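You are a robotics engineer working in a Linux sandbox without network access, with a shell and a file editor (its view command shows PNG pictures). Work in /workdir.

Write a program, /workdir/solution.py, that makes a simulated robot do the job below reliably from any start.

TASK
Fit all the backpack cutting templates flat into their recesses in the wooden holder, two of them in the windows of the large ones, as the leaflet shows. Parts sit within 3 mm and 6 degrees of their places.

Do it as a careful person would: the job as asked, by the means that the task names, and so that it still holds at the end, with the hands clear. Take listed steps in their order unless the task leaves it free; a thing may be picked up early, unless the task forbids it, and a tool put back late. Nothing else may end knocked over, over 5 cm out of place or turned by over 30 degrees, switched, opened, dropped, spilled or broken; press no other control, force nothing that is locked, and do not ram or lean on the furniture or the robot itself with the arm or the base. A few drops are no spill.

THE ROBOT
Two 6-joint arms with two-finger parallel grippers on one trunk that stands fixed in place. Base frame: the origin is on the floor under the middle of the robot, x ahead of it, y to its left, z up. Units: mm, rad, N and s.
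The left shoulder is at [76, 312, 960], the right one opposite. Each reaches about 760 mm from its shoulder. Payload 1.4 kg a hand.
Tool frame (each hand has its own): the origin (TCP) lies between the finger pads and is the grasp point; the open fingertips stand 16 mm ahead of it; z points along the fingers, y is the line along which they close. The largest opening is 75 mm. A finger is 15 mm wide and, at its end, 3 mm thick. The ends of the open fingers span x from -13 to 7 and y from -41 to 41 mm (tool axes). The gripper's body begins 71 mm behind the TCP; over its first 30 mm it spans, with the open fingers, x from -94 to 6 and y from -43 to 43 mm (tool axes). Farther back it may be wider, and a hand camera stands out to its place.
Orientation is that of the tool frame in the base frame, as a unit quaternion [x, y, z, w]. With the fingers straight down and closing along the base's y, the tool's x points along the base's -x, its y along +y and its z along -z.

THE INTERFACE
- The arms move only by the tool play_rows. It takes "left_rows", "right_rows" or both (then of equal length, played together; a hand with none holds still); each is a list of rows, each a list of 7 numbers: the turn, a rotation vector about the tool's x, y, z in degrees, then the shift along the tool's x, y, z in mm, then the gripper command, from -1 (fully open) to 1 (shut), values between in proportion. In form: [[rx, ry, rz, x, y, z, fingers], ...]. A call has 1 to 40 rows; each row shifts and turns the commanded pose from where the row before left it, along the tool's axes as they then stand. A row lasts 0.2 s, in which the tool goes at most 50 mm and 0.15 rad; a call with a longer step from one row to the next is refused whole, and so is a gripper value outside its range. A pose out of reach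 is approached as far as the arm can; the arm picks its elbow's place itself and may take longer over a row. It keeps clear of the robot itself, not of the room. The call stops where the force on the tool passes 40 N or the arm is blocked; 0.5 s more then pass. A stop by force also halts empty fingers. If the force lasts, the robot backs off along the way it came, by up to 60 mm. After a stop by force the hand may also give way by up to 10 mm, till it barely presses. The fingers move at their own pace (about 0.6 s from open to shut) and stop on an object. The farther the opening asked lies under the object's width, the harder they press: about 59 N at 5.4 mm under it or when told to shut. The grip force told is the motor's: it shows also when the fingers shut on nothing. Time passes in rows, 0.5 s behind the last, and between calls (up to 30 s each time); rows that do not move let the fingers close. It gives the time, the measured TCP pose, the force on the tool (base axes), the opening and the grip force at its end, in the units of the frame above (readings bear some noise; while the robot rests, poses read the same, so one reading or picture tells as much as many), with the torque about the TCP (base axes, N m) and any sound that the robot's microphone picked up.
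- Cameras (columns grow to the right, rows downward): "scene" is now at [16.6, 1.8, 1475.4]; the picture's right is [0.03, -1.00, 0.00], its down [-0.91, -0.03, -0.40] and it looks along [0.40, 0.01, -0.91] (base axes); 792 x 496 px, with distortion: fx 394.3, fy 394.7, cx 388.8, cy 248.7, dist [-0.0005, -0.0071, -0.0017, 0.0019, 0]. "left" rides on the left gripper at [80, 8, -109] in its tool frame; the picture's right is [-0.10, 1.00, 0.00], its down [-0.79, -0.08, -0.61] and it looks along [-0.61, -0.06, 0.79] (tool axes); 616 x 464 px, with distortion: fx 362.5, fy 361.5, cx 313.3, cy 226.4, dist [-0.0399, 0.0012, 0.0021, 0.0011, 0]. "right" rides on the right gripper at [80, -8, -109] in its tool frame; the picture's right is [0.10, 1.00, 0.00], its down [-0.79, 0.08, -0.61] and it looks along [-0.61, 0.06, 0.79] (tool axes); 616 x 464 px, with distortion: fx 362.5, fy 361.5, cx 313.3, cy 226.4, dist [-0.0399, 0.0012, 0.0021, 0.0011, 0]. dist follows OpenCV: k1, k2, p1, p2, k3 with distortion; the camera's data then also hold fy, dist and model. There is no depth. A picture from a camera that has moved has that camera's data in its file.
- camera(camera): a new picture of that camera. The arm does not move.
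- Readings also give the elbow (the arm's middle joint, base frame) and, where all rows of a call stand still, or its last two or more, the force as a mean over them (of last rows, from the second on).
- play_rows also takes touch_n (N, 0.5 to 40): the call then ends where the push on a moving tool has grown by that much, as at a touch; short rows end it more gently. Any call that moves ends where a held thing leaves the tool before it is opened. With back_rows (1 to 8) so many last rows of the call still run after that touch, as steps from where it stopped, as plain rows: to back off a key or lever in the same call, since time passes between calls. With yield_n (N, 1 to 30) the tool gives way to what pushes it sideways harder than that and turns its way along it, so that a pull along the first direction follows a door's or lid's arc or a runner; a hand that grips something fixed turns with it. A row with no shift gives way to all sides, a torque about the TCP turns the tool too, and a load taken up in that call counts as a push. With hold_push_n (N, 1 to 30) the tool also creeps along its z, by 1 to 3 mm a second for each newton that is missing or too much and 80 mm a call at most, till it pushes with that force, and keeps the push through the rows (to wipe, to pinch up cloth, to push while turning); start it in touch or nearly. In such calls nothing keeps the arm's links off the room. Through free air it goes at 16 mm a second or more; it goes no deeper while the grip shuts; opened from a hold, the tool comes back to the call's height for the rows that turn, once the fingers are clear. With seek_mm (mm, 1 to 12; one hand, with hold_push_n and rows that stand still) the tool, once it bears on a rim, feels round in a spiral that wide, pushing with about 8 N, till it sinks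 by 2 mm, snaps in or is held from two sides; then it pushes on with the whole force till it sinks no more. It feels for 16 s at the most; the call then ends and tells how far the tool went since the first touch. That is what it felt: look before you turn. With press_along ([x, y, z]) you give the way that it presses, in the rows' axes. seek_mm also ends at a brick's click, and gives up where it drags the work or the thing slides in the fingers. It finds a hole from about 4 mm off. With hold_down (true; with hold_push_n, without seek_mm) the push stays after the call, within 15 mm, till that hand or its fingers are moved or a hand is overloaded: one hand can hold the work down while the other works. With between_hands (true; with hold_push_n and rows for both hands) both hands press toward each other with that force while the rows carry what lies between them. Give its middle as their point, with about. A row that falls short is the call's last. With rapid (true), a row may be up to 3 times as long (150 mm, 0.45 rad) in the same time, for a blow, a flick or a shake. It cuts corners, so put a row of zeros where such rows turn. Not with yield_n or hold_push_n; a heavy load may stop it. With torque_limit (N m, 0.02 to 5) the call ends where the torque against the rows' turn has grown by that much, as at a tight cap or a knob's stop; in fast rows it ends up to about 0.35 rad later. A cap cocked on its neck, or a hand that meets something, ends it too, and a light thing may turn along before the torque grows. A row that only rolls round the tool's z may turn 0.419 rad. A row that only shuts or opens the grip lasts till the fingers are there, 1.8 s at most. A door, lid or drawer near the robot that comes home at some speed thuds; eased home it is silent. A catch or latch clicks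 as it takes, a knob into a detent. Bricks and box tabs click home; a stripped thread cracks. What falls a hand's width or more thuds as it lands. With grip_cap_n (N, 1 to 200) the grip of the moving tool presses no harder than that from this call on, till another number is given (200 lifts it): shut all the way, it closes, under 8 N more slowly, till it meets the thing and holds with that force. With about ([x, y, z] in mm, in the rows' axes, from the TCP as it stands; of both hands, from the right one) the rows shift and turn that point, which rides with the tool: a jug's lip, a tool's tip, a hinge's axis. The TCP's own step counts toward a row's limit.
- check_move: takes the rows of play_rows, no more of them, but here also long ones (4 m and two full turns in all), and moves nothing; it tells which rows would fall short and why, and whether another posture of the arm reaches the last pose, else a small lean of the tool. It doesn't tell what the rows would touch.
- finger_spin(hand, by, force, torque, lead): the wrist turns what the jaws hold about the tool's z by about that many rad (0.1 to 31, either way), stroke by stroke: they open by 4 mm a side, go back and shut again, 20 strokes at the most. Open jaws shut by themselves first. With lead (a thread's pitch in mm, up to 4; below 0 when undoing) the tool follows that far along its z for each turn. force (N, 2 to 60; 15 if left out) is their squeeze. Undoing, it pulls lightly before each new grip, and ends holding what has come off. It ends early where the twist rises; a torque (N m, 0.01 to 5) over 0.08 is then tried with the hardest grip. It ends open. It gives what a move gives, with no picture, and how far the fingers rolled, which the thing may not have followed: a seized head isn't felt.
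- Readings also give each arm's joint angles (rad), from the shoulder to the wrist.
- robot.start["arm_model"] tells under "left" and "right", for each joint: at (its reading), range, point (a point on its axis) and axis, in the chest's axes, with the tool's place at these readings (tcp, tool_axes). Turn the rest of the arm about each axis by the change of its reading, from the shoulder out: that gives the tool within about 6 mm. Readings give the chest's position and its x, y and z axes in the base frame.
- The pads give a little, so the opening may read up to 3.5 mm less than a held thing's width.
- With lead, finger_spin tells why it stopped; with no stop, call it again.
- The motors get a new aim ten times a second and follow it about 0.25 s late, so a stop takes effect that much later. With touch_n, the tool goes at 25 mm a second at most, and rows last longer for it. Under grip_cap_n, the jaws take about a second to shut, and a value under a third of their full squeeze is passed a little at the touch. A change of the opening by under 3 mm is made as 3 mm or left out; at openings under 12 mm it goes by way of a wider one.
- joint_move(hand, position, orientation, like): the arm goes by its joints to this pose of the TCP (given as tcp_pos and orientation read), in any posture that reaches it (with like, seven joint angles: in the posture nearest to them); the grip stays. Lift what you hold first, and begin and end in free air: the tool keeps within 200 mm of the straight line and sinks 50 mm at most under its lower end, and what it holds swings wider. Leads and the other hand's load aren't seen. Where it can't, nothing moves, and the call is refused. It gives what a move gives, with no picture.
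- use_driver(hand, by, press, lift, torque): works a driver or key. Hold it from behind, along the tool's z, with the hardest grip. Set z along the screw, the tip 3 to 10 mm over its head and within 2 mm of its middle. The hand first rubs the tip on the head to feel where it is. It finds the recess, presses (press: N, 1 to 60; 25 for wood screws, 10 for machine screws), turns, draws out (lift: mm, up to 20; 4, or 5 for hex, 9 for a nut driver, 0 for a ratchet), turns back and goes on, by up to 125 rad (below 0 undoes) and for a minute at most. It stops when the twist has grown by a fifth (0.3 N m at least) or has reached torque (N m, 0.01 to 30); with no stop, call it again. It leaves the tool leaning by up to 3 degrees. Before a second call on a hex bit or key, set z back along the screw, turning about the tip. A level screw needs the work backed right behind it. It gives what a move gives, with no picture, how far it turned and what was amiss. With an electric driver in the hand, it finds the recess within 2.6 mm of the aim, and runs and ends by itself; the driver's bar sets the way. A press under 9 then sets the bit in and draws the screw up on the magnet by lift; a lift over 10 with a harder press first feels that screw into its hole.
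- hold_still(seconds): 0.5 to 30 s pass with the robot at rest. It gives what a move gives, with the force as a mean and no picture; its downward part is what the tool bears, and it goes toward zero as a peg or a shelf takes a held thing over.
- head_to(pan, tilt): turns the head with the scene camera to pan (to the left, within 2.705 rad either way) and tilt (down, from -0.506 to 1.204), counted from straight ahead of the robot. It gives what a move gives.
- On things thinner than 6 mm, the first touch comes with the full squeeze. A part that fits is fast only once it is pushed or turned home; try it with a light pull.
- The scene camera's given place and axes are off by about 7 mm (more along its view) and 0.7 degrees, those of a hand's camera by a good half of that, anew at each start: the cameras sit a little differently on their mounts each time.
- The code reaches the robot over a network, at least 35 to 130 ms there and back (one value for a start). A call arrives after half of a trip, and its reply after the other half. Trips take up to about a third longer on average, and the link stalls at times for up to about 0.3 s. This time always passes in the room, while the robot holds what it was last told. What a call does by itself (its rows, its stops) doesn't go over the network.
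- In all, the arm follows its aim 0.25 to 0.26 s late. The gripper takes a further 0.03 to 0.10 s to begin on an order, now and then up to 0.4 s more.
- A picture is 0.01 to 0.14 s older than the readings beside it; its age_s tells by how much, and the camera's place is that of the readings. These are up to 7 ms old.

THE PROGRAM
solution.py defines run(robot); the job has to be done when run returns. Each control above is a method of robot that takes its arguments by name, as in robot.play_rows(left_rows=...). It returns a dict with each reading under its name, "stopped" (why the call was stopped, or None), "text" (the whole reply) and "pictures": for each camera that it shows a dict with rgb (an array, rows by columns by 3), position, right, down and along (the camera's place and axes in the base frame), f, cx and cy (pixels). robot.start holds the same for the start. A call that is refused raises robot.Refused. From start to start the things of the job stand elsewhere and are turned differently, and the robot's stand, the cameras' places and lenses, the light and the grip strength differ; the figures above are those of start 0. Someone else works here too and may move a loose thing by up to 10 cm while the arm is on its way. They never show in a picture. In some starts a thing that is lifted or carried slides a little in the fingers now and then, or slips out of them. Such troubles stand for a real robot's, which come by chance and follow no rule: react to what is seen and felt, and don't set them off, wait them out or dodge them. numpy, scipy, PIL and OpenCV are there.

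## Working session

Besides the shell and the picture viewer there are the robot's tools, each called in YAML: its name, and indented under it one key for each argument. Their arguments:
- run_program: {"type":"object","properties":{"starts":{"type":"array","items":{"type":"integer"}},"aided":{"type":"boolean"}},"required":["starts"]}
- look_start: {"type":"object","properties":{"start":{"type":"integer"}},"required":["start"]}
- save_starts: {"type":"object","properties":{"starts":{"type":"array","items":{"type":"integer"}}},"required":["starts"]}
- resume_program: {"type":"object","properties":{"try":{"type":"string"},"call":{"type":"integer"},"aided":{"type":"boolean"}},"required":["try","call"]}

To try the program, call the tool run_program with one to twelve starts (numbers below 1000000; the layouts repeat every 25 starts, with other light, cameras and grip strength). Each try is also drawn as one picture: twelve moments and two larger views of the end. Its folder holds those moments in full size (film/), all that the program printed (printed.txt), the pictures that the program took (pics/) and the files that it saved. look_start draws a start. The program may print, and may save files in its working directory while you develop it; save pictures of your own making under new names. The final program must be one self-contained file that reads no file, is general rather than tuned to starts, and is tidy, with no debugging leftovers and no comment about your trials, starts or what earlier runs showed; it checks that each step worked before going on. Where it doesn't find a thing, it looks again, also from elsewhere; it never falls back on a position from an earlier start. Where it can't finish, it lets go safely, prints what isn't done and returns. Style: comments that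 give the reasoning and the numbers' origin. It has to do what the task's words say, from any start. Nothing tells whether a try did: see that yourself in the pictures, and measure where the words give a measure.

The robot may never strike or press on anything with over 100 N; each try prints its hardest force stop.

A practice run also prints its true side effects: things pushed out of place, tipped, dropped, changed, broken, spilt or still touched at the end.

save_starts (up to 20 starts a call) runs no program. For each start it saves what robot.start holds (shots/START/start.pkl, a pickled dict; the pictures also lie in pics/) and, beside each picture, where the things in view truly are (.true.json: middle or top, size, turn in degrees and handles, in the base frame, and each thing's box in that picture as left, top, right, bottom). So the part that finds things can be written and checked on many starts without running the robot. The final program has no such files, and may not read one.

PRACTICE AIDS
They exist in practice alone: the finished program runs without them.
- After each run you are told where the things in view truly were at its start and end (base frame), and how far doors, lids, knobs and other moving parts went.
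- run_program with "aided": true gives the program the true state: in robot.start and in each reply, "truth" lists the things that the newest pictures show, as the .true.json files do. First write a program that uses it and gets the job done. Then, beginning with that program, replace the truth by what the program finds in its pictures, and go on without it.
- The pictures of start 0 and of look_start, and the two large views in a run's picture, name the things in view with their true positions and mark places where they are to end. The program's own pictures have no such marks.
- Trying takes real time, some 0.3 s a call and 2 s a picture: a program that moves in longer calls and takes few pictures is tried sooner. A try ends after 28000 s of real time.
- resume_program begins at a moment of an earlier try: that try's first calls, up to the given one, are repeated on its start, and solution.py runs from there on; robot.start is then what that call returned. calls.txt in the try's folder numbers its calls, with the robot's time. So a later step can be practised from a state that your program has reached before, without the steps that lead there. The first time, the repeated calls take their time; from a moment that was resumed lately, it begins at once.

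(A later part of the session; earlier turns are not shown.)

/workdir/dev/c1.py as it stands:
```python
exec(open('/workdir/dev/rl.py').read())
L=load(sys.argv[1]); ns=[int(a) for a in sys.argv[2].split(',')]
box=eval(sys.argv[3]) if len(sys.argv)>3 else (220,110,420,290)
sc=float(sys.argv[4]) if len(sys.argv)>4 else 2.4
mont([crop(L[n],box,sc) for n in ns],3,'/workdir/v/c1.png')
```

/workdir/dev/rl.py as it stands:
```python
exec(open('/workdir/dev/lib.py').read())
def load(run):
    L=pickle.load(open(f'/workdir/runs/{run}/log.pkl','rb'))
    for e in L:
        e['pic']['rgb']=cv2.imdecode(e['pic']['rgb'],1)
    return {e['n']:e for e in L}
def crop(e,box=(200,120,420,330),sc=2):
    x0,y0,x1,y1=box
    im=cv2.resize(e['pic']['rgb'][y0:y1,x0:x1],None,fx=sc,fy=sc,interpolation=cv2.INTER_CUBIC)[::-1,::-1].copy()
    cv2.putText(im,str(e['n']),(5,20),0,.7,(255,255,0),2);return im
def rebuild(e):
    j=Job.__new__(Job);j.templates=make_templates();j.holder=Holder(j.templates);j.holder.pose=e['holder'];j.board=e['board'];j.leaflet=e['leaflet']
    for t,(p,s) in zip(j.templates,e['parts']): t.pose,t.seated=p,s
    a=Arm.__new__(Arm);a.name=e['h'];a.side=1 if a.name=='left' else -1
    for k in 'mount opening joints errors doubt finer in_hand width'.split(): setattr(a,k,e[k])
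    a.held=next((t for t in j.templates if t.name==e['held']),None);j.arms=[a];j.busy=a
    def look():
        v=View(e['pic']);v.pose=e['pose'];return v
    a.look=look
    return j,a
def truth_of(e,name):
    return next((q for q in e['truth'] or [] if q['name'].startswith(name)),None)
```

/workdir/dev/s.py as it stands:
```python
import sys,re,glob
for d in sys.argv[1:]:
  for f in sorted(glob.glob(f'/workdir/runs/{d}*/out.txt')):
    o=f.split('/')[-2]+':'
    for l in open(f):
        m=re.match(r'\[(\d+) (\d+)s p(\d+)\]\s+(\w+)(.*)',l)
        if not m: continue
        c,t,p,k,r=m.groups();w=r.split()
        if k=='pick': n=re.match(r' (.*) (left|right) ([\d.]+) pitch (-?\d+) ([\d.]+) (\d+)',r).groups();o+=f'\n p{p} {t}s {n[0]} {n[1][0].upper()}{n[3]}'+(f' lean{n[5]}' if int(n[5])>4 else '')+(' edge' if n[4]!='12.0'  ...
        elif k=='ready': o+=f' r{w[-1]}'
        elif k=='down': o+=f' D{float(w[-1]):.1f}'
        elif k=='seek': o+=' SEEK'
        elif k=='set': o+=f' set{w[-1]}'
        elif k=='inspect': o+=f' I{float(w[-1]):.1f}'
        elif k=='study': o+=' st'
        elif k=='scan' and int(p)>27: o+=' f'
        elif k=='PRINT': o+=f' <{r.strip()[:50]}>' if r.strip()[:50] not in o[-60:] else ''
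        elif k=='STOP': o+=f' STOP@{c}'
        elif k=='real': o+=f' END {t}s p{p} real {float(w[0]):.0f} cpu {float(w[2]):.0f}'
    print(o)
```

run_program:
  starts: [50,51,52,54,56,57,60,61,63,64,65,66]
  aided: true

```text
start 50: the program ran to its end; ended at 1167 s after 476 calls; force stops 0; side effects: none; picture: runs/018_start50/film.png
truly, at the start (base frame, mm): back panel template middle [514.0, 192.0, 780.0], turned 90.0 degrees; front panel template middle [514.0, -272.0, 780.0], turned -96.0 degrees; left gusset template middle [519.0, -358.0, 780.0], turned 90.0 degrees; right gusset template middle [495.0, 307.0, 780.0], turned 70.0 degrees; left strap template middle [588.0, 375.0, 762.0], turned 83.0 degrees; right strap template middle [515.0, -418.0, 780.0], turned 90.0 degrees; bag floor template middle [366.0, 303.0, 780.0], turned 28.0 degrees; side pocket template middle [342.0, -225.0, 770.0], turned 90.0 degrees; handle template middle [398.0, 211.0, 780.0], turned 96.0 degrees; front pocket template middle [367.0, -354.0, 780.0], turned 155.0 degrees; lash patch template middle [416.0, -430.0, 780.0], turned 170.0 degrees
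truly, at the end (base frame, mm): back panel template middle [508.0, 8.0, 792.0], turned -90.0 degrees; front panel template middle [508.0, -88.0, 792.0], turned -90.0 degrees; left gusset template middle [507.0, 74.0, 792.0], turned -90.0 degrees; right gusset template middle [508.0, -155.0, 792.0], turned -90.0 degrees; left strap template middle [507.0, 114.0, 792.0], turned -89.0 degrees; right strap template middle [506.0, -194.0, 792.0], turned -90.0 degrees; bag floor template middle [424.0, -40.0, 792.0], turned -90.0 degrees; side pocket template middle [425.0, 64.0, 792.0], turned -90.0 degrees; handle template middle [424.0, -150.0, 792.0], turned 90.0 degrees; front pocket template middle [489.0, -87.0, 792.0], turned -89.0 degrees; lash patch template middle [530.0, 9.0, 792.0], turned -179.0 degrees
side pocket: the left arm was stopped: out of reach
side pocket: the right arm was stopped: out of reach
All templates are in place.

start 51: the program ran to its end; ended at 1027 s after 458 calls; force stops 0; side effects: none; picture: runs/018_start51/film.png
truly, at the start (base frame, mm): back panel template middle [464.0, 292.0, 780.0], turned 90.0 degrees; front panel template middle [464.0, -172.0, 780.0], turned -96.0 degrees; left gusset template middle [469.0, -258.0, 780.0], turned 90.0 degrees; right gusset template middle [467.0, 378.0, 780.0], turned -85.0 degrees; left strap template middle [353.0, 490.0, 762.0], turned 67.0 degrees; right strap template middle [476.0, -347.0, 778.0], turned -164.0 degrees; bag floor template middle [350.0, 395.0, 780.0], turned 90.0 degrees; side pocket template middle [283.0, -67.0, 769.0], turned -172.0 degrees; handle template middle [356.0, 305.0, 780.0], turned -10.0 degrees; front pocket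 template middle [350.0, -240.0, 780.0], turned 180.0 degrees; lash patch template middle [377.0, -314.0, 780.0], turned -25.0 degrees; template holder middle [432.0, 60.0, 777.0], turned -90.0 degrees; grey project board middle [418.0, 60.0, 759.0], turned -90.0 degrees; leaflet middle [631.0, 25.0, 883.0], turned -90.0 degrees
truly, at the end (base frame, mm): back panel template middle [458.0, 108.0, 792.0], turned -90.0 degrees; front panel template middle [458.0, 12.0, 792.0], turned -90.0 degrees; left gusset template middle [458.0, 175.0, 792.0], turned -90.0 degrees; right gusset template middle [456.0, -55.0, 792.0], turned -90.0 degrees; left strap template middle [457.0, 214.0, 792.0], turned -89.0 degrees; right strap template middle [456.0, -94.0, 792.0], turned -90.0 degrees; bag floor template middle [374.0, 60.0, 792.0], turned -90.0 degrees; side pocket template middle [375.0, 165.0, 792.0], turned -90.0 degrees; handle template middle [374.0, -50.0, 792.0], turned 90.0 degrees; front pocket template middle [438.0, 12.0, 792.0], turned -89.0 degrees; lash patch template middle [478.0, 108.0, 792.0], turned 89.0 degrees
All templates are in place.

start 52: the program ran to its end; ended at 1115 s after 481 calls; force stops 0; side effects: none; picture: runs/018_start52/film.png
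truly, at the start (base frame, mm): back panel template middle [564.0, 292.0, 780.0], turned 90.0 degrees; front panel template middle [564.0, -172.0, 780.0], turned -96.0 degrees; left gusset template middle [569.0, -258.0, 780.0], turned 90.0 degrees; right gusset template middle [588.0, 380.0, 780.0], turned 98.0 degrees; left strap template middle [632.0, 487.0, 757.0], turned 171.0 degrees; right strap template middle [526.0, -355.0, 775.0], turned 33.0 degrees; bag floor template middle [416.0, 405.0, 780.0], turned 161.0 degrees; side pocket template middle [450.0, -165.0, 780.0], turned 0.0 degrees; handle template middle [456.0, 305.0, 780.0], turned -10.0 degrees; front pocket template middle [450.0, -240.0, 780.0], turned 180.0 degrees; lash patch template middle [452.0, -312.0, 780.0], turned -60.0 degrees
truly, at the end (base frame, mm): back panel template middle [558.0, 108.0, 792.0], turned -90.0 degrees; front panel template middle [558.0, 12.0, 792.0], turned -90.0 degrees; left gusset template middle [558.0, 174.0, 792.0], turned -90.0 degrees; right gusset template middle [557.0, -55.0, 792.0], turned -89.0 degrees; left strap template middle [557.0, 214.0, 792.0], turned -89.0 degrees; right strap template middle [556.0, -94.0, 792.0], turned -89.0 degrees; bag floor template middle [474.0, 59.0, 792.0], turned -90.0 degrees; side pocket template middle [475.0, 164.0, 792.0], turned -90.0 degrees; handle template middle [475.0, -51.0, 792.0], turned -90.0 degrees; front pocket template middle [539.0, 12.0, 792.0], turned -90.0 degrees; lash patch template middle [579.0, 108.0, 792.0], turned 90.0 degrees
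All templates are in place.

start 54: the program ran to its end; ended at 1224 s after 511 calls; force stops 0; side effects: none; picture: runs/018_start54/film.png
truly, at the start (base frame, mm): back panel template middle [564.0, 142.0, 780.0], turned 90.0 degrees; front panel template middle [564.0, -322.0, 780.0], turned -96.0 degrees; left gusset template middle [569.0, -408.0, 780.0], turned 90.0 degrees; right gusset template middle [637.0, 243.0, 777.0], turned 49.0 degrees; left strap template middle [549.0, 371.0, 762.0], turned 44.0 degrees; right strap template middle [557.0, -502.0, 776.0], turned 29.0 degrees; bag floor template middle [455.0, 228.0, 780.0], turned -115.0 degrees; side pocket template middle [390.0, -198.0, 769.0], turned -90.0 degrees; handle template middle [456.0, 155.0, 780.0], turned -10.0 degrees; front pocket template middle [433.0, -310.0, 780.0], turned -64.0 degrees; lash patch template middle [432.0, -519.0, 760.0], turned -159.0 degrees
truly, at the end (base frame, mm): back panel template middle [558.0, -42.0, 792.0], turned -89.0 degrees; front panel template middle [558.0, -138.0, 792.0], turned -89.0 degrees; left gusset template middle [558.0, 24.0, 792.0], turned -90.0 degrees; right gusset template middle [557.0, -205.0, 792.0], turned -90.0 degrees; left strap template middle [557.0, 64.0, 792.0], turned -89.0 degrees; right strap template middle [556.0, -245.0, 792.0], turned -90.0 degrees; bag floor template middle [474.0, -89.0, 792.0], turned -90.0 degrees; side pocket template middle [475.0, 15.0, 792.0], turned -90.0 degrees; handle template middle [474.0, -200.0, 792.0], turned -90.0 degrees; front pocket template middle [538.0, -138.0, 792.0], turned -89.0 degrees; lash patch template middle [580.0,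 -41.0, 792.0], turned -89.0 degrees
All templates are in place.

start 56: the program ran to its end; ended at 1262 s after 551 calls; force stops 0; side effects: none; picture: runs/018_start56/film.png
truly, at the start (base frame, mm): back panel template middle [514.0, 92.0, 780.0], turned 90.0 degrees; front panel template middle [514.0, -372.0, 780.0], turned -96.0 degrees; left gusset template middle [519.0, -458.0, 780.0], turned 90.0 degrees; right gusset template middle [517.0, 178.0, 780.0], turned -85.0 degrees; left strap template middle [570.0, 240.0, 780.0], turned -107.0 degrees; right strap template middle [537.0, -549.0, 777.0], turned 165.0 degrees; bag floor template middle [365.0, 199.0, 780.0], turned -147.0 degrees; side pocket template middle [377.0, -367.0, 780.0], turned 145.0 degrees; handle template middle [406.0, 105.0, 780.0], turned -10.0 degrees; front pocket template middle [400.0, -440.0, 780.0], turned 180.0 degrees; lash patch template middle [426.0, -576.0, 760.0], turned 175.0 degrees; template holder middle [482.0, -140.0, 777.0], turned -90.0 degrees; grey project board middle [468.0, -140.0, 759.0], turned -90.0 degrees; leaflet middle [681.0, -175.0, 883.0], turned -90.0 degrees
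truly, at the end (base frame, mm): back panel template middle [508.0, -93.0, 792.0], turned -90.0 degrees; front panel template middle [508.0, -188.0, 792.0], turned -90.0 degrees; left gusset template middle [508.0, -26.0, 792.0], turned -90.0 degrees; right gusset template middle [507.0, -255.0, 792.0], turned -90.0 degrees; left strap template middle [507.0, 14.0, 792.0], turned -89.0 degrees; right strap template middle [506.0, -294.0, 792.0], turned -90.0 degrees; bag floor template middle [424.0, -141.0, 792.0], turned -90.0 degrees; side pocket template middle [425.0, -36.0, 792.0], turned -90.0 degrees; handle template middle [424.0, -250.0, 792.0], turned -89.0 degrees; front pocket template middle [489.0, -188.0, 792.0], turned -89.0 degrees; lash patch template middle [529.0, -93.0, 792.0], turned 0.0 degrees
left strap: the fingers missed it
left strap: it lies otherwise than thought
left strap: it does not sit in the fingers as planned
handle: the fingers missed it
All templates are in place.

start 57: the program ran to its end; ended at 1062 s after 441 calls; force stops 0; side effects: none; picture: runs/018_start57/film.png
truly, at the start (base frame, mm): back panel template middle [464.0, 142.0, 780.0], turned 90.0 degrees; front panel template middle [464.0, -322.0, 780.0], turned -96.0 degrees; left gusset template middle [469.0, -408.0, 780.0], turned 90.0 degrees; right gusset template middle [467.0, 228.0, 780.0], turned -85.0 degrees; left strap template middle [441.0, 383.0, 762.0], turned -159.0 degrees; right strap template middle [478.0, -501.0, 777.0], turned -147.0 degrees; bag floor template middle [350.0, 245.0, 780.0], turned 90.0 degrees; side pocket template middle [318.0, -309.0, 780.0], turned -45.0 degrees; handle template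 middle [356.0, 155.0, 780.0], turned -10.0 degrees; front pocket template middle [363.0, -393.0, 780.0], turned -46.0 degrees; lash patch template middle [345.0, -482.0, 780.0], turned 157.0 degrees; template holder middle [432.0, -90.0, 777.0], turned -90.0 degrees; grey project board middle [418.0, -90.0, 759.0], turned -90.0 degrees; leaflet middle [631.0, -125.0, 883.0], turned -90.0 degrees
truly, at the end (base frame, mm): back panel template middle [459.0, -42.0, 792.0], turned -90.0 degrees; front panel template middle [458.0, -138.0, 792.0], turned -90.0 degrees; left gusset template middle [458.0, 24.0, 792.0], turned -90.0 degrees; right gusset template middle [457.0, -205.0, 792.0], turned -90.0 degrees; left strap template middle [457.0, 64.0, 792.0], turned -89.0 degrees; right strap template middle [456.0, -244.0, 792.0], turned -90.0 degrees; bag floor template middle [374.0, -91.0, 792.0], turned -90.0 degrees; side pocket template middle [375.0, 15.0, 792.0], turned -90.0 degrees; handle template middle [375.0, -199.0, 792.0], turned -90.0 degrees; front pocket template middle [438.0, -138.0, 792.0], turned -90.0 degrees; lash patch template middle [479.0, -42.0, 792.0], turned 180.0 degrees
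back panel: the left arm was stopped: stopped in row 23 (left hand): the held thing left the tool; the commanded pose is now the measured one
handle: the fingers missed it
All templates are in place.

start 60: the program ran to its end; ended at 1111 s after 470 calls; force stops 0; side effects: none; picture: runs/018_start60/film.png
truly, at the start (base frame, mm): back panel template middle [464.0, 142.0, 780.0], turned 90.0 degrees; front panel template middle [464.0, -322.0, 780.0], turned -96.0 degrees; left gusset template middle [469.0, -408.0, 780.0], turned 90.0 degrees; right gusset template middle [482.0, 229.0, 780.0], turned -104.0 degrees; left strap template middle [400.0, 348.0, 762.0], turned 49.0 degrees; right strap template middle [465.0, -468.0, 780.0], turned 90.0 degrees; bag floor template middle [350.0, 245.0, 780.0], turned 90.0 degrees; side pocket template middle [342.0, -325.0, 780.0], turned 54.0 degrees; handle template middle [356.0, 136.0, 780.0], turned 134.0 degrees; front pocket template middle [350.0, -390.0, 780.0], turned 180.0 degrees; lash patch template middle [324.0, -526.0, 760.0], turned 19.0 degrees
truly, at the end (base frame, mm): back panel template middle [458.0, -42.0, 792.0], turned -90.0 degrees; front panel template middle [458.0, -138.0, 792.0], turned -90.0 degrees; left gusset template middle [458.0, 24.0, 792.0], turned -90.0 degrees; right gusset template middle [458.0, -205.0, 792.0], turned -90.0 degrees; left strap template middle [457.0, 64.0, 792.0], turned -89.0 degrees; right strap template middle [456.0, -244.0, 792.0], turned -90.0 degrees; bag floor template middle [374.0, -89.0, 792.0], turned -90.0 degrees; side pocket template middle [375.0, 15.0, 792.0], turned -90.0 degrees; handle template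 middle [374.0, -199.0, 792.0], turned -90.0 degrees; front pocket template middle [438.0, -139.0, 792.0], turned -90.0 degrees; lash patch template middle [478.0, -43.0, 792.0], turned 180.0 degrees
handle: it does not lie flat in its recess
All templates are in place.

start 61: the program ran to its end; ended at 1195 s after 499 calls; force stops 0; side effects: none; picture: runs/018_start61/film.png
truly, at the start (base frame, mm): back panel template middle [514.0, 142.0, 780.0], turned 90.0 degrees; front panel template middle [514.0, -322.0, 780.0], turned -96.0 degrees; left gusset template middle [519.0, -408.0, 780.0], turned 90.0 degrees; right gusset template middle [517.0, 228.0, 780.0], turned -85.0 degrees; left strap template middle [485.0, 359.0, 762.0], turned 167.0 degrees; right strap template middle [543.0, -453.0, 780.0], turned 94.0 degrees; bag floor template middle [362.0, 238.0, 780.0], turned -38.0 degrees; side pocket template middle [421.0, -333.0, 780.0], turned -166.0 degrees; handle template middle [393.0, 143.0, 780.0], turned -109.0 degrees; front pocket template middle [400.0, -390.0, 780.0], turned 180.0 degrees; lash patch template middle [363.0, -527.0, 760.0], turned -112.0 degrees
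truly, at the end (base frame, mm): back panel template middle [508.0, -42.0, 792.0], turned -90.0 degrees; front panel template middle [508.0, -138.0, 792.0], turned -90.0 degrees; left gusset template middle [508.0, 24.0, 792.0], turned -90.0 degrees; right gusset template middle [506.0, -205.0, 792.0], turned -90.0 degrees; left strap template middle [507.0, 64.0, 792.0], turned -89.0 degrees; right strap template middle [506.0, -244.0, 792.0], turned -89.0 degrees; bag floor template middle [425.0, -90.0, 792.0], turned -90.0 degrees; side pocket template middle [425.0, 15.0, 792.0], turned -90.0 degrees; handle template middle [424.0, -200.0, 792.0], turned 90.0 degrees; front pocket template middle [489.0, -138.0, 792.0], turned -89.0 degrees; lash patch template middle [529.0, -42.0, 792.0], turned 180.0 degrees
handle: the fingers missed it
All templates are in place.

start 63: the program ran to its end; ended at 1390 s after 580 calls; force stops 0; side effects: none; picture: runs/018_start63/film.png
truly, at the start (base frame, mm): back panel template middle [564.0, 192.0, 780.0], turned 90.0 degrees; front panel template middle [564.0, -272.0, 780.0], turned -96.0 degrees; left gusset template middle [569.0, -358.0, 780.0], turned 90.0 degrees; right gusset template middle [567.0, 278.0, 780.0], turned -85.0 degrees; left strap template middle [587.0, 409.0, 762.0], turned 138.0 degrees; right strap template middle [518.0, -450.0, 777.0], turned -153.0 degrees; bag floor template middle [457.0, 304.0, 780.0], turned 163.0 degrees; side pocket template middle [384.0, -276.0, 769.0], turned -171.0 degrees; handle template middle [455.0, 168.0, 780.0], turned -179.0 degrees; front pocket template middle [450.0, -340.0, 780.0], turned 180.0 degrees; lash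 patch template middle [411.0, -472.0, 760.0], turned -175.0 degrees; template holder middle [532.0, -40.0, 777.0], turned -90.0 degrees; grey project board middle [518.0, -40.0, 759.0], turned -90.0 degrees
truly, at the end (base frame, mm): back panel template middle [558.0, 8.0, 792.0], turned -90.0 degrees; front panel template middle [559.0, -88.0, 792.0], turned -90.0 degrees; left gusset template middle [558.0, 75.0, 792.0], turned -90.0 degrees; right gusset template middle [556.0, -155.0, 792.0], turned -90.0 degrees; left strap template middle [557.0, 114.0, 792.0], turned -90.0 degrees; right strap template middle [556.0, -194.0, 792.0], turned -90.0 degrees; bag floor template middle [474.0, -40.0, 792.0], turned -90.0 degrees; side pocket template middle [475.0, 65.0, 792.0], turned -90.0 degrees; handle template middle [474.0, -150.0, 792.0], turned 90.0 degrees; front pocket template middle [540.0, -88.0, 792.0], turned -89.0 degrees; lash patch template middle [578.0, 8.0, 792.0], turned 0.0 degrees
All templates are in place.

start 64: the program ran to its end; ended at 1265 s after 518 calls; force stops 0; side effects: none; picture: runs/018_start64/film.png
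truly, at the start (base frame, mm): back panel template middle [564.0, 192.0, 780.0], turned 90.0 degrees; front panel template middle [564.0, -272.0, 780.0], turned -96.0 degrees; left gusset template middle [569.0, -358.0, 780.0], turned 90.0 degrees; right gusset template middle [619.0, 278.0, 780.0], turned 88.0 degrees; left strap template middle [488.0, 368.0, 777.0], turned 154.0 degrees; right strap template middle [565.0, -418.0, 780.0], turned 90.0 degrees; bag floor template middle [408.0, 311.0, 780.0], turned -70.0 degrees; side pocket template middle [450.0, -265.0, 780.0], turned 0.0 degrees; handle template middle [672.0, 221.0, 762.0], turned -161.0 degrees; front pocket template middle [474.0, -351.0, 780.0], turned 6.0 degrees; lash patch template middle [452.0, -412.0, 780.0], turned -60.0 degrees
truly, at the end (base frame, mm): back panel template middle [558.0, 7.0, 792.0], turned -90.0 degrees; front panel template middle [558.0, -88.0, 792.0], turned -90.0 degrees; left gusset template middle [558.0, 74.0, 792.0], turned -90.0 degrees; right gusset template middle [557.0, -155.0, 792.0], turned -90.0 degrees; left strap template middle [558.0, 114.0, 792.0], turned -90.0 degrees; right strap template middle [556.0, -194.0, 792.0], turned -90.0 degrees; bag floor template middle [474.0, -40.0, 792.0], turned -90.0 degrees; side pocket template middle [475.0, 65.0, 792.0], turned -90.0 degrees; handle template middle [474.0, -149.0, 792.0], turned -90.0 degrees; front pocket template middle [538.0, -87.0, 792.0], turned -90.0 degrees; lash patch template middle [579.0, 8.0, 792.0], turned -90.0 degrees
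All templates are in place.

start 65: the program ran to its end; ended at 819 s after 377 calls; force stops 0; side effects: tp floor on the floor; picture: runs/018_start65/film.png
truly, at the start (base frame, mm): back panel template middle [514.0, 142.0, 780.0], turned 90.0 degrees; front panel template middle [514.0, -322.0, 780.0], turned -96.0 degrees; left gusset template middle [519.0, -408.0, 780.0], turned 90.0 degrees; right gusset template middle [335.0, 27.0, 762.0], turned 174.0 degrees; left strap template middle [599.0, 332.0, 762.0], turned -103.0 degrees; right strap template middle [513.0, -485.0, 780.0], turned -69.0 degrees; bag floor template middle [400.0, 245.0, 780.0], turned 90.0 degrees; side pocket template middle [400.0, -315.0, 780.0], turned 0.0 degrees; handle template middle [388.0, 157.0, 780.0], turned -140.0 degrees; front pocket template middle [400.0, -390.0, 780.0], turned 180.0 degrees; lash patch template middle [409.0, -489.0, 780.0], turned 177.0 degrees
truly, at the end (base frame, mm): back panel template middle [509.0, -40.0, 792.0], turned -91.0 degrees; front panel template middle [508.0, -136.0, 792.0], turned -90.0 degrees; left gusset template middle [509.0, 26.0, 792.0], turned -90.0 degrees; right gusset template middle [506.0, -203.0, 792.0], turned -91.0 degrees; left strap template middle [509.0, 66.0, 792.0], turned -90.0 degrees; right strap template middle [505.0, -242.0, 792.0], turned -90.0 degrees; bag floor template middle [392.0, 446.0, 12.0], turned 150.0 degrees; side pocket template middle [426.0, 17.0, 792.0], turned -91.0 degrees; handle template middle [424.0, -198.0, 792.0], turned -90.0 degrees; front pocket template middle [490.0, -136.0, 792.0], turned -90.0 degrees; lash patch template middle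 [530.0, -40.0, 792.0], turned 179.0 degrees; template holder middle [483.0, -88.0, 777.0], turned -90.0 degrees; grey project board middle [468.0, -90.0, 759.0], turned -90.0 degrees; narrow cloth offcut middle [765.0, 171.0, 751.0], its own corners [[695.0, 225.0, 751.0], [749.0, 122.0, 752.0], [832.0, 151.0, 750.0], [834.0, 205.0, 762.0]], 100% lying open; small card sheet middle [807.0, 345.0, 750.0], its own corners [[675.0, 470.0, 750.0], [734.0, 179.0, 750.0], [940.0, 221.0, 751.0], [881.0, 512.0, 750.0]], 100% lying open
bag floor: the holder was sought anew, 3 mm from its place
bag floor: it lies otherwise than thought
Traceback (most recent call last):
  File "solution.py", line 1763, in run
    try: _run(Spy(robot))
         ~~~~^^^^^^^^^^^^
  File "solution.py", line 1719, in run
    job.run()
    ~~~~~~~^^
  File "solution.py", line 1710, in run
    self.fit(t)
    ~~~~~~~~^^^
  File "solution.py", line 1687, in fit
    if t.seated or isinstance(self.attempt(t.name, self.advance, t), Missing):
                              ~~~~~~~~~~~~^^^^^^^^^^^^^^^^^^^^^^^^^
  File "solution.py", line 1668, in attempt
    step(*arguments)
    ~~~~^^^^^^^^^^^^
  File "solution.py", line 1678, in advance
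    self.put(self.busy)
    ~~~~~~~~^^^^^^^^^^^
  File "solution.py", line 1641, in put
    turn, stopover = Planner(self.arms, self.room(), t, self.holder.pose @ t.seat).put(arm)
                     ~~~~~~~~~~~~~~~~~~~~~~~~~~~~~~~~~~~~~~~~~~~~~~~~~~~~~~~~~~~~~~~~~^^^^^
  File "solution.py", line 1237, in put
    for way, least in self.detours():
                      ~~~~~~~~~~~~^^
  File "solution.py", line 1215, in detours
    return ways if lean(self.t.pose) > TOPPLED else ways[:1]
                   ~~~~^^^^^^^^^^^^^
  File "solution.py", line 81, in lean
    return np.arccos(np.clip(T[..., 2, 2], -1, 1))
                             ~^^^^^^^^^^^
TypeError: 'NoneType' object is not subscriptable

start 66: the program ran to its end; ended at 1076 s after 469 calls; force stops 1, the hardest at 40 N; side effects: none; picture: runs/018_start66/film.png
truly, at the start (base frame, mm): back panel template middle [514.0, 242.0, 780.0], turned 90.0 degrees; front panel template middle [514.0, -222.0, 780.0], turned -96.0 degrees; left gusset template middle [519.0, -308.0, 780.0], turned 90.0 degrees; right gusset template middle [517.0, 328.0, 780.0], turned -85.0 degrees; left strap template middle [550.0, 422.0, 776.0], turned 167.0 degrees; right strap template middle [515.0, -368.0, 780.0], turned 90.0 degrees; bag floor template middle [400.0, 345.0, 780.0], turned 90.0 degrees; side pocket template middle [400.0, -215.0, 780.0], turned 0.0 degrees; handle template middle [374.0, 253.0, 780.0], turned 117.0 degrees; front pocket template middle [364.0, -281.0, 780.0], turned -104.0 degrees; lash patch template middle [361.0, -372.0, 780.0], turned -13.0 degrees
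truly, at the end (base frame, mm): back panel template middle [508.0, 58.0, 792.0], turned -90.0 degrees; front panel template middle [507.0, -38.0, 792.0], turned -90.0 degrees; left gusset template middle [507.0, 124.0, 792.0], turned -89.0 degrees; right gusset template middle [507.0, -105.0, 792.0], turned -89.0 degrees; left strap template middle [507.0, 164.0, 792.0], turned -89.0 degrees; right strap template middle [506.0, -144.0, 792.0], turned -90.0 degrees; bag floor template middle [424.0, 9.0, 792.0], turned -90.0 degrees; side pocket template middle [424.0, 114.0, 792.0], turned -90.0 degrees; handle template middle [424.0, -101.0, 792.0], turned -90.0 degrees; front pocket template middle [488.0, -38.0, 792.0], turned -90.0 degrees; lash patch template middle [528.0, 58.0, 792.0], turned 90.0 degrees
front panel: the right arm was stopped: stopped in row 6 (right hand): the force on the tool passed its limit at 40 N (the readings are from after the stop); the commanded pose is now the measured one
All templates are in place.
```

```bash
cd /workdir; python dev/s.py 018_start65; grep -n "bag floor" runs/018_start65/out.txt | head -20 | cut -c1-200; tail -90 runs/018_start65/out.txt | head -70 | cut -c1-240
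```

```text
018_start65:
 p23 192s front panel R0: D4.8 D0.5 I-0.3 I-0.3
 p30 252s back panel L-7: D1.8 I-0.2 I-0.2
 p36 307s lash patch R-7: D4.0 D0.4 I0.2 I0.1
 p43 362s front pocket R0: D0.2 I-0.2 I-0.1
 p49 402s left gusset R23: D1.4 I0.1 I0.0
 p55 450s right gusset R0: D5.1 D1.5 I-0.1 I-0.3
 p62 504s left strap L23: D0.5 I-0.0 I-0.3
 p68 552s right strap R0: D2.2 I0.0 I-0.2
 p74 598s handle R23: D4.6 D4.3 D4.7 D1.0 I-0.1 I-0.5
 p83 665s side pocket R0: D3.7 D2.8 D4.5 D2.8 I0.2 I0.1
 p92 735s bag floor L-7: D2.5 D6.1 D6.1 <bag floor: the holder was sought anew, 3 mm from i>
 p100 808s bag floor L-7: <bag floor: it lies otherwise than thought> <Traceback (most recent call last):> END 819s p101 real 1378 cpu 164
35:[32 98s p14]   scan bag floor 0.21 0 [ 303. -317.  745.]
41:[34 118s p15]   scan bag floor 0.23 0 [ 548. -407.  750.]
45:[38 141s p17]   scan bag floor 0.21 5 [ 530. -409.  765.]
47:[40 150s p18]   scan bag floor 0.47 0 [ 527. -409.  765.]
53:[47 186s p21]   scan bag floor 1.07 1 [406. 249. 761.]
331:[340 735s p92] pick bag floor left 1.7 pitch -7 12.0 1
379:[375 808s p100] PRINT bag floor: the holder was sought anew, 3 mm from its place
380:[375 808s p100] pick bag floor left 1.7 pitch -7 12.0 1
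383:[377 819s p101] PRINT bag floor: it lies otherwise than thought
[338 730s p91]   inspect side pocket 0.67 0.65 marks 0.57 [ 0.08  0.85 -0.05 -0.12 -0.53 -0.32] [ 0.36  0.98  1.61 -0.15  1.96 -0.19] 0.24
[340 735s p92]   holder 0.9 [-2.87  0.66  1.64  0.13  0.49  0.15]
[340 735s p92]   inspect side pocket 0.67 0.68 marks 0.72 [ 0.39  1.08  0.23  0.17 -0.23  0.14] [ 0.46  1.44 -0.01  0.84 -0.58  0.08] 0.12
[340 735s p92] pick bag floor left 1.7 pitch -7 12.0 1
[343 747s p93]   again 0.76 [-0.45 -1.84  1.46 -0.21 -0.16 -0.1 ] 0 False
[346 752s p93]   grip [ 0.31  1.4  -0.89 -0.36  0.27  0.07] 11.2
[348 754s p94]   held [0.71, 0.72] [ 0.73 -0.39 -0.02 -0.5  -0.38 -0.19] 11.2
[350 764s p94]   poise [-0.01  0.   -0.25  0.23 -0.12  0.22] [0.52 0.8  0.   0.23 0.65 0.22] 2.15
[351 766s p94]   poise [-0.19  0.    0.83  0.6  -0.4   0.15] [0.33 0.8  0.83 0.83 0.25 0.37] 1.02
[352 767s p94]   poise [-0.09  0.   -0.59 -0.36  0.06 -0.15] [0.24 0.8  0.24 0.47 0.31 0.22] 1.4
[353 767s p95]   held [0.66, 0.66] [ 0.47 -0.18  1.22 -0.53 -1.03 -0.16] 11.2
[353 767s p95]   holder 0.77 [ 4.3  -0.3   1.19  0.14 -0.16 -0.19]
[353 767s p95]   over [-2.8  -0.47 33.43 -0.57 -1.04  0.09]
[354 769s p95]   poise [ 0.23  0.    0.19 -0.1   0.37  0.1 ] [0.47 0.8  0.43 0.38 0.68 0.32] 1.76
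[355 771s p95]   poise [ 0.06  0.   -0.11 -0.12 -0.02  0.16] [0.53 0.8  0.31 0.26 0.66 0.47] 0.59
[356 773s p95]   read [-0.38  0.43  4.66  0.06 -0.19  0.04]
[357 773s p96]   held [0.78, 0.79] [-0.1   0.05  0.11  0.18  0.36  0.35] 11.2
[357 773s p96]   holder 0.72 [ 4.18 -0.86  0.51  0.17 -0.08 -0.1 ]
[357 773s p96]   down [-0.21  0.26  2.12  0.27  0.44  0.23] 2.5
[358 776s p96]   poise [ 0.09  0.   -0.73 -0.29  0.16 -0.23] [0.62 0.8  0.   0.   0.82 0.24] 1.97
[359 778s p96]   poise [-0.05  0.   -1.02 -0.72 -0.24  0.08] [0.57 0.8  0.   0.   0.58 0.33] 1.86
[360 780s p96]   poise [ 0.18  0.   -0.42 -0.06  0.05 -0.03] [0.76 0.8  0.   0.   0.63 0.3 ] 2.15
[361 782s p96]   read [ 1.29  0.36 -0.1   0.02 -0.24 -0.04]
[362 782s p97]   held [0.73, 0.74] [ 0.05  0.06 -0.25  0.05 -0.29  0.1 ] 11.2
[362 782s p97]   holder 0.72 [ 4.48 -0.72  0.52  0.23 -0.1  -0.1 ]
[362 782s p97]   down [ 0.81 -0.98  6.03  0.1  -0.06  0.03] 6.1
[363 784s p97]   poise [-0.29  0.   -0.5  -0.13 -0.15  0.18] [0.47 0.8  0.   0.   0.48 0.48] 3.15
[364 786s p97]   poise [ 0.2   0.   -0.51 -0.25  0.2  -0.13] [0.67 0.8  0.   0.   0.68 0.35] 1.72
[365 788s p97]   poise [-0.26  0.   -1.16 -0.52 -0.21 -0.19] [0.41 0.8  0.   0.   0.47 0.15] 3.71
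[366 790s p97]   read [ 1.71  1.12  0.44  0.42 -0.19 -0.01]
[367 790s p98]   held [0.76, 0.77] [ 0.22 -0.08  0.01 -0.02 -0.58  0.32] 11.2
[367 790s p98]   holder 0.72 [ 4.37 -0.9   0.64  0.31 -0.17 -0.08]
[367 790s p98]   down [ 1.19 -1.05  5.68  0.36 -0.5   0.22] 6.1
[368 792s p98]   poise [-0.01  0.   -0.55  0.15  0.12 -0.03] [0.4  0.8  0.   0.15 0.59 0.12] 3.08
[369 794s p98]   poise [0.07 0.   0.85 0.66 0.12 0.33] [0.47 0.8  0.85 0.81 0.71 0.45] 0.88
[370 796s p98]   poise [ 0.06  0.   -0.26 -0.18 -0.16 -0.19] [0.53 0.8  0.59 0.63 0.55 0.26] 1.08
[371 798s p98]   read [ 0.51  1.07  5.03 -0.15 -0.22 -0.21]
[372 798s p99]   held [0.79, 0.79] [-0.12  0.02 -0.47 -0.04  0.16  0.  ] 11.2
[372 798s p99]   wide holder 0.3965825042074133 0.24598439928155336
[372 798s p99]   holder 0.4 [-0.   -1.06  1.12  0.01 -0.2  -0.23]
[373 806s p99]   MOVED play_rows back panel template [508. -42. 793.] -90.0 1 -> [509. -40. 792.] -91.0 0
[373 806s p99]   MOVED play_rows front panel template [ 508. -138.  792.] -90.0 0 -> [ 508. -136.  792.] -90.0 0
[373 806s p99]   MOVED play_rows left gusset template [508.  24. 792.] -90.0 0 -> [509.  26. 792.] -90.0 0
[373 806s p99]   MOVED play_rows right gusset template [ 506. -205.  792.] -90.0 0 -> [ 506. -203.  792.] -91.0 0
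[373 806s p99]   MOVED play_rows left strap template [506.  64. 792.] -90.0 1 -> [509.  66. 792.] -90.0 0
[373 806s p99]   MOVED play_rows right strap template [ 506. -244.  792.] -91.0 1 -> [ 505. -242.  792.] -90.0 0
[373 806s p99]   MOVED play_rows side pocket template [425.  14. 792.] -90.0 0 -> [426.  17. 792.] -91.0 0
[373 806s p99]   MOVED play_rows handle template [ 424. -201.  793.] -89.0 1 -> [ 424. -198.  792.] -90.0 0
[373 806s p99]   MOVED play_rows front pocket template [ 488. -139.  792.] -89.0 1 -> [ 490. -136.  792.] -90.0 0
[373 806s p99]   MOVED play_rows lash patch template [528. -42. 792.] 179.0 0 -> [530. -40. 792.] 179.0 0
[375 808s p100] overview 0.8729105137324258 [491.02 -85.57 781.65   0.97  -0.14 -90.85]
[375 808s p100] PRINT bag floor: the holder was sought anew, 3 mm from its place
[375 808s p100] pick bag floor left 1.7 pitch -7 12.0 1
[376 819s p100]   MOVED play_rows template holder [482. -90. 777.] -90.0 0 -> [483. -88. 777.] -90.0 0
[377 819s p101]   again 0.08 [-0.38 -5.23  1.    0.04  0.04 -0.05] 0.23 [  42.54   83.18   14.89 -153.04    0.76   -0.99]
[377 819s p101] PRINT bag floor: it lies otherwise than thought
[377 819s p101] PRINT Traceback (most recent call last):
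  File "solution.py", line 1763, in run
    try: _run(Spy(robot))
         ~~~~^^^^^^^^^^^^
  File "solution.py", line 1719, in run
    job.run()
    ~~~~~~~^^
  File "solution.py", line 1710, in run
    self.fit(t)
    ~~~~~~~~^^^
  File "solution.py", line 1687, in fit
    if t.seated or isinstance(self.attempt(t.name, self.advance, t), Missing):
                              ~~~~~~~~~~~~^^^^^^^^^^^^^^^^^^^^^^^^^
  File "solution.py", line 1668, in attempt
```

```bash
cd /workdir && python dev/s.py 018 | cut -c1-200; python dev/c1.py 018_start65 97,98,99 "(0,0,616,464)" 1
```

```text
018_start50: st st st st st
 p31 292s front panel R-7: D5.0 D0.7 I-0.1 I-0.2
 p38 353s back panel L0: D4.0 D0.7 I-0.3 I-0.3
 p45 418s lash patch R23: D5.7 D0.8 I-0.2 I-0.3
 p52 480s front pocket R0: D0.3 I-0.3 I-0.0
 p58 527s left gusset R30: D5.9 D0.9 I-0.6 I-0.1
 p65 585s right gusset L0: set0
 p68 624s right gusset R0: D3.9 D6.4 D0.6 I0.2 I-0.4
 p76 696s left strap L0: D4.7 D4.2 D3.9 D1.4 I-0.2 I-0.2
 p85 778s right strap R0: D-0.2 I-0.1 I-0.2
 p91 837s handle L30: D5.1 D5.4 D-0.0 I-0.3 I-0.2
 p99 911s side pocket L-7 lean44: <side pocket: the left arm was stopped: out of reac>
 p99 917s side pocket R-7 lean44: <side pocket: the right arm was stopped: out of rea>
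 p99 931s side pocket L15 lean44: D0.9 I-0.1 I0.1
 p105 992s bag floor L0: D1.3 I-0.1 I-0.2 I-0.1 I-0.2 I0.1 I-0.3 I-0.4 I-0.3 I-0.3 I-0.1 I-0.1 I-0.3 I-0.4 I-0.1 I-0.3 I-0.1 I-0.3 I-0.2 I0.0 I0.2 I0.0 I-0.2 I0.0 I-0.1 <All templates are in place.> E
018_start51: st st st st st
 p31 240s front panel R-7: D0.9 I-0.4 I-0.3
 p37 282s back panel L0: D4.1 D0.8 I-0.3 I-0.2
 p44 343s lash patch R30: D4.7 D6.3 D0.2 I0.5 I-0.1
 p52 412s front pocket R0: D-0.5 I-0.1 I-0.0
 p58 454s left gusset R0: set0
 p61 486s left gusset L0: D2.0 I-0.4 I-0.1
 p67 536s right gusset L-7: D5.0 D5.9 D2.0 I-0.3 I-0.1
 p75 595s left strap L0: D4.2 D4.2 D4.1 D5.4 D0.4 I-0.3 I-0.4
 p85 677s right strap R0 lean21: D2.1 I-0.2 I-0.4
 p91 725s handle L0: D3.6 D0.3 I-0.4 I-0.4
 p98 780s side pocket L0 lean26:
 p99 784s side pocket L0: D4.0 D3.8 D3.7 D-1.3 I-0.0 I-0.0
 p108 852s bag floor L0: D1.2 I-0.2 I-0.2 I-0.2 I-0.1 I-0.1 I-0.3 I-0.5 I-0.4 I-0.1 I-0.1 I-0.2 I-0.1 I-0.2 I-0.3 I-0.3 I-0.2 I0.1 I0.4 I0.0 I0.2 I0.0 I0.2 I-0.0 I-0.1 <All templates are in place.> EN
018_start52: st st st st st
 p31 237s front panel R38: D0.7 I-0.4 I-0.3
 p37 283s back panel L0: D3.5 D0.6 I-0.1 I-0.0
 p44 345s lash patch R0: set0
 p47 382s lash patch L23: D-0.5 I-0.0 I-0.2
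 p53 434s front pocket R30: D4.4 D0.3 I-0.2 I-0.3
 p60 489s left gusset R30: set0
 p63 517s left gusset L0: D0.9 I-0.0 I-0.2
 p69 576s right gusset L38: set0
 p72 608s right gusset R-15: D1.0 I-0.1 I-0.4
 p78 664s left strap L90 lean88: set34
 p81 704s left strap L0: D0.2 I-0.2 I-0.3
 p87 751s right strap R-7 lean20: D7.0 D-0.0 I-0.2 I-0.2
 p94 814s handle L-7: D0.1 I-0.6 I-0.2
 p100 869s side pocket L38: set0
 p103 901s side pocket L0: D0.9 I-0.0 I0.2
 p109 945s bag floor L0: D2.0 I-0.3 I-0.3 I-0.2 I0.0 I-0.3 I-0.2 I-0.2 I-0.5 I-0.1 I-0.1 I-0.1 I-0.3 I-0.2 I-0.4 I-0.1 I-0.3 I-0.1 I-0.0 I0.1 I0.2 I0.1 I0.1 I0.0 I-0.1 <All templates are in place.> EN
018_start54: st st st st st st st st st
 p35 327s front panel R-7: D0.9 I-0.6 I-0.2
 p41 376s back panel L30: set0
 p44 415s back panel R-7: D1.8 I-0.4 I-0.2
 p50 469s lash patch R90 lean114 edge: set38
 p53 506s lash patch R23: D0.4 I-0.4 I-0.5
 p59 548s front pocket R0: D0.9 I-0.2 I-0.4
 p65 592s left gusset R0: set0
 p68 626s left gusset R30: D0.6 I-0.3 I-0.1
 p74 670s right gusset L60 lean23: set3
 p77 712s right gusset R0: D4.0 D1.1 I-0.3 I-0.1
 p84 776s left strap L23: D7.5 D5.6 D1.8 I-0.1 I-0.3
 p92 839s right strap R-15 lean21: set0
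 p95 876s right strap R0: D4.5 D2.6 I-0.5 I-0.3
 p102 928s handle R30: D5.2 D5.1 D-0.1 I-0.2 I0.0
 p110 993s side pocket R0 lean38: D-0.6 I0.1 I0.0
 p116 1036s bag floor L23: D4.6 D1.1 I-0.0 I0.0 I-0.4 I-0.4 I-0.3 I-0.1 I-0.2 I-0.0 I-0.3 I-0.4 I-0.2 I-0.2 I-0.5 I-0.0 I-0.5 I-0.1 I-0.3 I-0.5 I0.1 I0.2 I-0.1 I-0.2 I0.0 I-0.2 <All templates are in p
018_start56: st st st st st st
 p32 295s front panel R0: D3.9 D4.9 D5.0 D0.4 I0.0 I-0.1
 p41 359s back panel L0: set0
 p44 399s back panel R0: D0.4 I-0.2 I-0.2
 p50 451s lash patch R120 lean113 edge: set111
 p53 489s lash patch R82 lean111: set27
 p56 522s lash patch R-7: D0.8 I0.2 I-0.1
 p62 570s front pocket R0: D-0.5 I-0.4 I-0.3
 p68 616s left gusset R-7: D1.4 I-0.2 I-0.3
 p74 665s right gusset L30: set0
 p77 700s right gusset R0: D3.6 D1.4 I-0.2 I-0.2
 p84 758s left strap L23: <left strap: the fingers missed it>
 p85 782s left strap L23: <left strap: it lies otherwise than thought> st st
 p88 793s left strap L23 lean10: <left strap: it does not sit in the fingers as plan> st
 p91 822s left strap L30: D1.1 I-0.5 I-0.0
 p97 866s right strap R30 lean22: D1.5 I-0.1 I-0.2
 p103 917s handle R-15: <handle: the fingers missed it>
 p104 943s handle R23: D3.6 D4.2 D3.9 D4.1 D3.9 D-0.6 I-0.4 I-0.5
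 p115 1026s side pocket R0: D5.6 D4.1 D-0.8 I0.2 I-0.0
 p123 1087s bag floor L-22: D1.1 I-0.2 I-0.3 I-0.1 I-0.1 I-0.2 I-0.3 I-0.4 I-0.5 I-0.2 I-0.3 I-0.5 I-0.3 I-0.4 I-0.2 I0.4 I0.0 I-0.2 I-0.2 I0.2 I0.0 I0.1 I0.1 I-0.0 I-0.1 <All templates are in place.>
018_start57: st st st st
 p30 270s front panel R0: D0.7 I-0.1 I-0.2
 p36 311s back panel L0: STOP@95 <back panel: the left arm was stopped: stopped in r> st
 p39 342s back panel L0: D5.2 D1.0 I-0.0 I-0.2
 p46 393s lash patch R0: D4.6 D0.6 I0.7 I0.3
 p53 453s front pocket R0: D0.2 I-0.2 I-0.3
 p59 498s left gusset R0: D1.2 I-0.1 I-0.1
 p65 547s right gusset L0: set0
 p68 585s right gusset R0: D0.8 I-0.2 I-0.5
 p74 643s left strap L0: D2.0 I-0.2 I-0.3
 p80 688s right strap R-7 lean20: D2.6 D3.4 D0.6 I-0.3 I-0.5
 p88 760s handle R-15: <handle: the fingers missed it>
 p89 786s handle R23: D4.3 D1.8 I-0.2 I-0.3
 p96 837s side pocket R0: D-0.3 I0.1 I0.1
 p102 883s bag floor L0: D0.4 I-0.1 I-0.4 I-0.1 I-0.2 I-0.4 I-0.5 I-0.1 I-0.2 I-0.1 I-0.4 I-0.1 I-0.1 I-0.4 I-0.1 I-0.7 I-0.0 I0.7 I0.3 I0.3 I0.2 I-0.0 I-0.3 I-0.0 I-0.1 <All templates are in place.> 
018_start60: st st st
 p29 269s front panel R0: D4.6 D4.6 D0.7 I-0.3 I-0.2
 p37 326s back panel L0: D4.2 D4.7 D4.3 D5.5 D0.8 I-0.5 I-0.5
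 p47 412s lash patch R98 lean113: set40
 p50 452s lash patch R0: D0.7 I0.5 I0.3
 p56 497s front pocket R0: D0.2 I-0.2 I-0.2
 p62 541s left gusset R0: D0.9 I-0.1 I-0.1
 p68 583s right gusset L0: set0
 p71 619s right gusset R0: D1.4 I-0.2 I-0.2
 p77 668s left strap L0: D3.3 D4.4 D0.0 I-0.3 I-0.2
 p85 737s right strap R0: D1.2 I0.1 I-0.3
 p91 784s handle R-7: D4.3 D2.3 I3.1 I3.2 <handle: it does not lie flat in its recess>
 p98 841s handle R0: D2.2 I-0.4 I-0.4
 p104 882s side pocket R0: D0.1 I0.1 I0.0
 p110 928s bag floor L0: D0.8 I-0.0 I-0.5 I-0.5 I-0.5 I-0.3 I-0.2 I-0.4 I-0.3 I-0.2 I-0.1 I-0.3 I-0.2 I-0.6 I-0.0 I0.5 I0.3 I-0.0 I0.0 I-0.1 I0.1 I-0.0 I-0.2 I-0.0 I-0.1 <All templates are in place.> 
018_start61: st st
 p28 253s front panel R0: D1.0 I-0.1 I-0.2
 p34 303s back panel L0: set0
 p37 347s back panel R0: D0.7 I0.0 I-0.3
 p43 399s lash patch R98 lean113 edge: set113
 p46 435s lash patch R75 lean113: set19
 p49 470s lash patch R-7: D6.1 D0.2 I0.2 I-0.1
 p56 533s front pocket R0: D0.4 I0.1 I-0.4
 p62 580s left gusset R23: D1.1 I-0.0 I-0.1
 p68 622s right gusset L15: set0
 p71 656s right gusset R0: D3.9 D3.5 D0.8 I-0.1 I-0.4
 p79 726s left strap L0: D4.4 D5.2 D4.9 D1.2 I-0.1 I-0.1
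 p88 798s right strap R0: D2.6 D1.9 I0.1 I-0.3
 p95 864s handle R23: <handle: the fingers missed it>
 p96 888s handle R-15:
 p97 893s handle R23: D4.7 D0.1 I-0.5 I-0.2
 p104 957s side pocket R0: D4.2 D0.7 I0.2 I-0.2
 p111 1012s bag floor L-15: D0.6 I-0.4 I-0.1 I-0.1 I-0.1 I-0.1 I-0.3 I-0.4 I-0.1 I0.0 I-0.4 I-0.2 I-0.2 I-0.0 I-0.4 I0.2 I-0.1 I0.1 I-0.2 I0.1 I0.1 I-0.0 I-0.1 I-0.0 I-0.1 <All templates are in place.
018_start63: st st st st st st st
 p33 300s front panel R30: D5.8 D4.5 D0.5 I-0.4 I-0.6
 p41 367s back panel L23: set0
 p44 406s back panel L-15: set0
 p47 434s back panel L-15: D1.2 I-0.0 I0.0
 p53 487s lash patch R90 lean114: set34
 p56 537s lash patch L30: D-0.1 I0.1 I0.7
 p62 592s front pocket R-7:
 p63 603s front pocket R-7: D0.7 I0.1 I-0.5
 p69 642s left gusset R30: set0
 p72 672s left gusset L-7: D0.9 I-0.2 I-0.0
 p78 732s right gusset L30: set0
 p81 766s right gusset R0: D0.6 I-0.2 I0.2
 p87 826s left strap L0: set0
 p90 864s left strap L-7: D5.1 D5.2 D4.3 D0.3 I-0.3 I0.1
 p99 940s right strap R15 lean20: D5.2 D7.7 D4.7 D6.6 D1.1 I-0.2 I-0.4
 p109 1022s handle L15: set0
 p112 1059s handle R0: D3.5 D3.6 D0.1 I-0.3 I-0.5
 p120 1137s side pocket R-15 lean28: D6.1 D-0.0 I-0.2 I0.1
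 p127 1196s bag floor L-7: D6.7 D0.5 I-0.2 I-0.3 I-0.1 I-0.2 I-0.3 I0.0 I-0.3 I-0.4 I0.1 I-0.6 I-0.3 I-0.4 I-0.2 I-0.5 I0.1 I0.2 I0.3 I0.6 I-0.0 I0.1 I-0.1 I-0.0 I0.0 I-0.1 <All templates are in place
018_start64: st st st st st
 p31 291s front panel R30: D0.4 I-0.2 I-0.5
 p37 342s back panel L0: set0
 p40 385s back panel L23: D3.8 D0.5 I-0.2 I0.0
 p47 440s lash patch R38: D-0.2 I0.3 I-0.1
 p53 494s front pocket R-7: D0.7 I-0.3 I-0.2
 p59 543s left gusset R38: set0
 p62 575s left gusset L-7: D1.4 I-0.1 I-0.4
 p68 627s right gusset L38: set0
 p71 658s right gusset R0: D3.1 D2.5 I-0.5 I-0.1
 p78 718s left strap L-7 lean21: set0
 p81 754s left strap L-7: D3.9 D4.3 D5.3 D4.7 D1.4 I-0.1 I-0.4
 p91 822s right strap R-7: D4.1 D0.1 I-0.2 I-0.2
 p98 884s handle L38: set2
 p101 928s handle R0: D3.3 D2.9 D2.8 D-0.6 I-0.4 I-0.2
 p110 1005s side pocket R-22: D4.5 D5.9 D3.7 D5.8 D-0.5 I0.2 I-0.0
 p120 1083s bag floor L-7: D1.8 I-0.6 I-0.5 I-0.1 I-0.2 I-0.4 I0.0 I-0.4 I-0.1 I-0.3 I-0.2 I-0.1 I-0.2 I-0.6 I-0.6 I-0.0 I0.0 I-0.3 I0.1 I0.0 I0.2 I-0.0 I-0.3 I0.1 I-0.1 <All templates are in place.> 
018_start65:
 p23 192s front panel R0: D4.8 D0.5 I-0.3 I-0.3
 p30 252s back panel L-7: D1.8 I-0.2 I-0.2
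 p36 307s lash patch R-7: D4.0 D0.4 I0.2 I0.1
 p43 362s front pocket R0: D0.2 I-0.2 I-0.1
 p49 402s left gusset R23: D1.4 I0.1 I0.0
 p55 450s right gusset R0: D5.1 D1.5 I-0.1 I-0.3
 p62 504s left strap L23: D0.5 I-0.0 I-0.3
 p68 552s right strap R0: D2.2 I0.0 I-0.2
 p74 598s handle R23: D4.6 D4.3 D4.7 D1.0 I-0.1 I-0.5
 p83 665s side pocket R0: D3.7 D2.8 D4.5 D2.8 I0.2 I0.1
 p92 735s bag floor L-7: D2.5 D6.1 D6.1 <bag floor: the holder was sought anew, 3 mm from i>
 p100 808s bag floor L-7: <bag floor: it lies otherwise than thought> <Traceback (most recent call last):> END 819s p101 real 1378 cpu 164
018_start66: st st st
 p29 215s front panel R0: D5.9 D4.6 D6.6 D7.7 STOP@98 <front panel: the right arm was stopped: stopped in> set0
 p37 301s front panel R-7: D4.6 D0.7 I-0.4 I-0.3
 p44 351s back panel L0: D0.4 I-0.5 I-0.3
 p50 405s lash patch R30: D4.2 D0.1 I0.2 I-0.3
 p57 465s front pocket R0: D5.8 D0.1 I-0.2 I-0.5
 p64 518s left gusset R0: set0
 p67 547s left gusset L0: D2.3 I-0.4 I-0.1
 p73 605s right gusset L30: D-0.1 I-0.0 I-0.2
 p79 650s left strap L0 lean18: D1.5 I0.4 I-0.4
 p85 702s right strap R0: D2.5 D1.0 I-0.2 I-0.2
 p92 759s handle L-7: D4.5 D4.4 D0.6 I-0.4 I-0.1
 p100 833s side pocket R-7: D-0.4 I0.1 I0.0
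 p106 891s bag floor L0: D0.9 I-0.2 I-0.2 I-0.2 I-0.2 I-0.0 I-0.1 I-0.2 I-0.5 I-0.0 I-0.2 I-0.1 I-0.5 I-0.2 I-0.2 I-0.4 I-0.5 I0.3 I0.5 I0.0 I0.3 I-0.1 I0.1 I-0.0 I-0.0 <All templates are in place.> E
```

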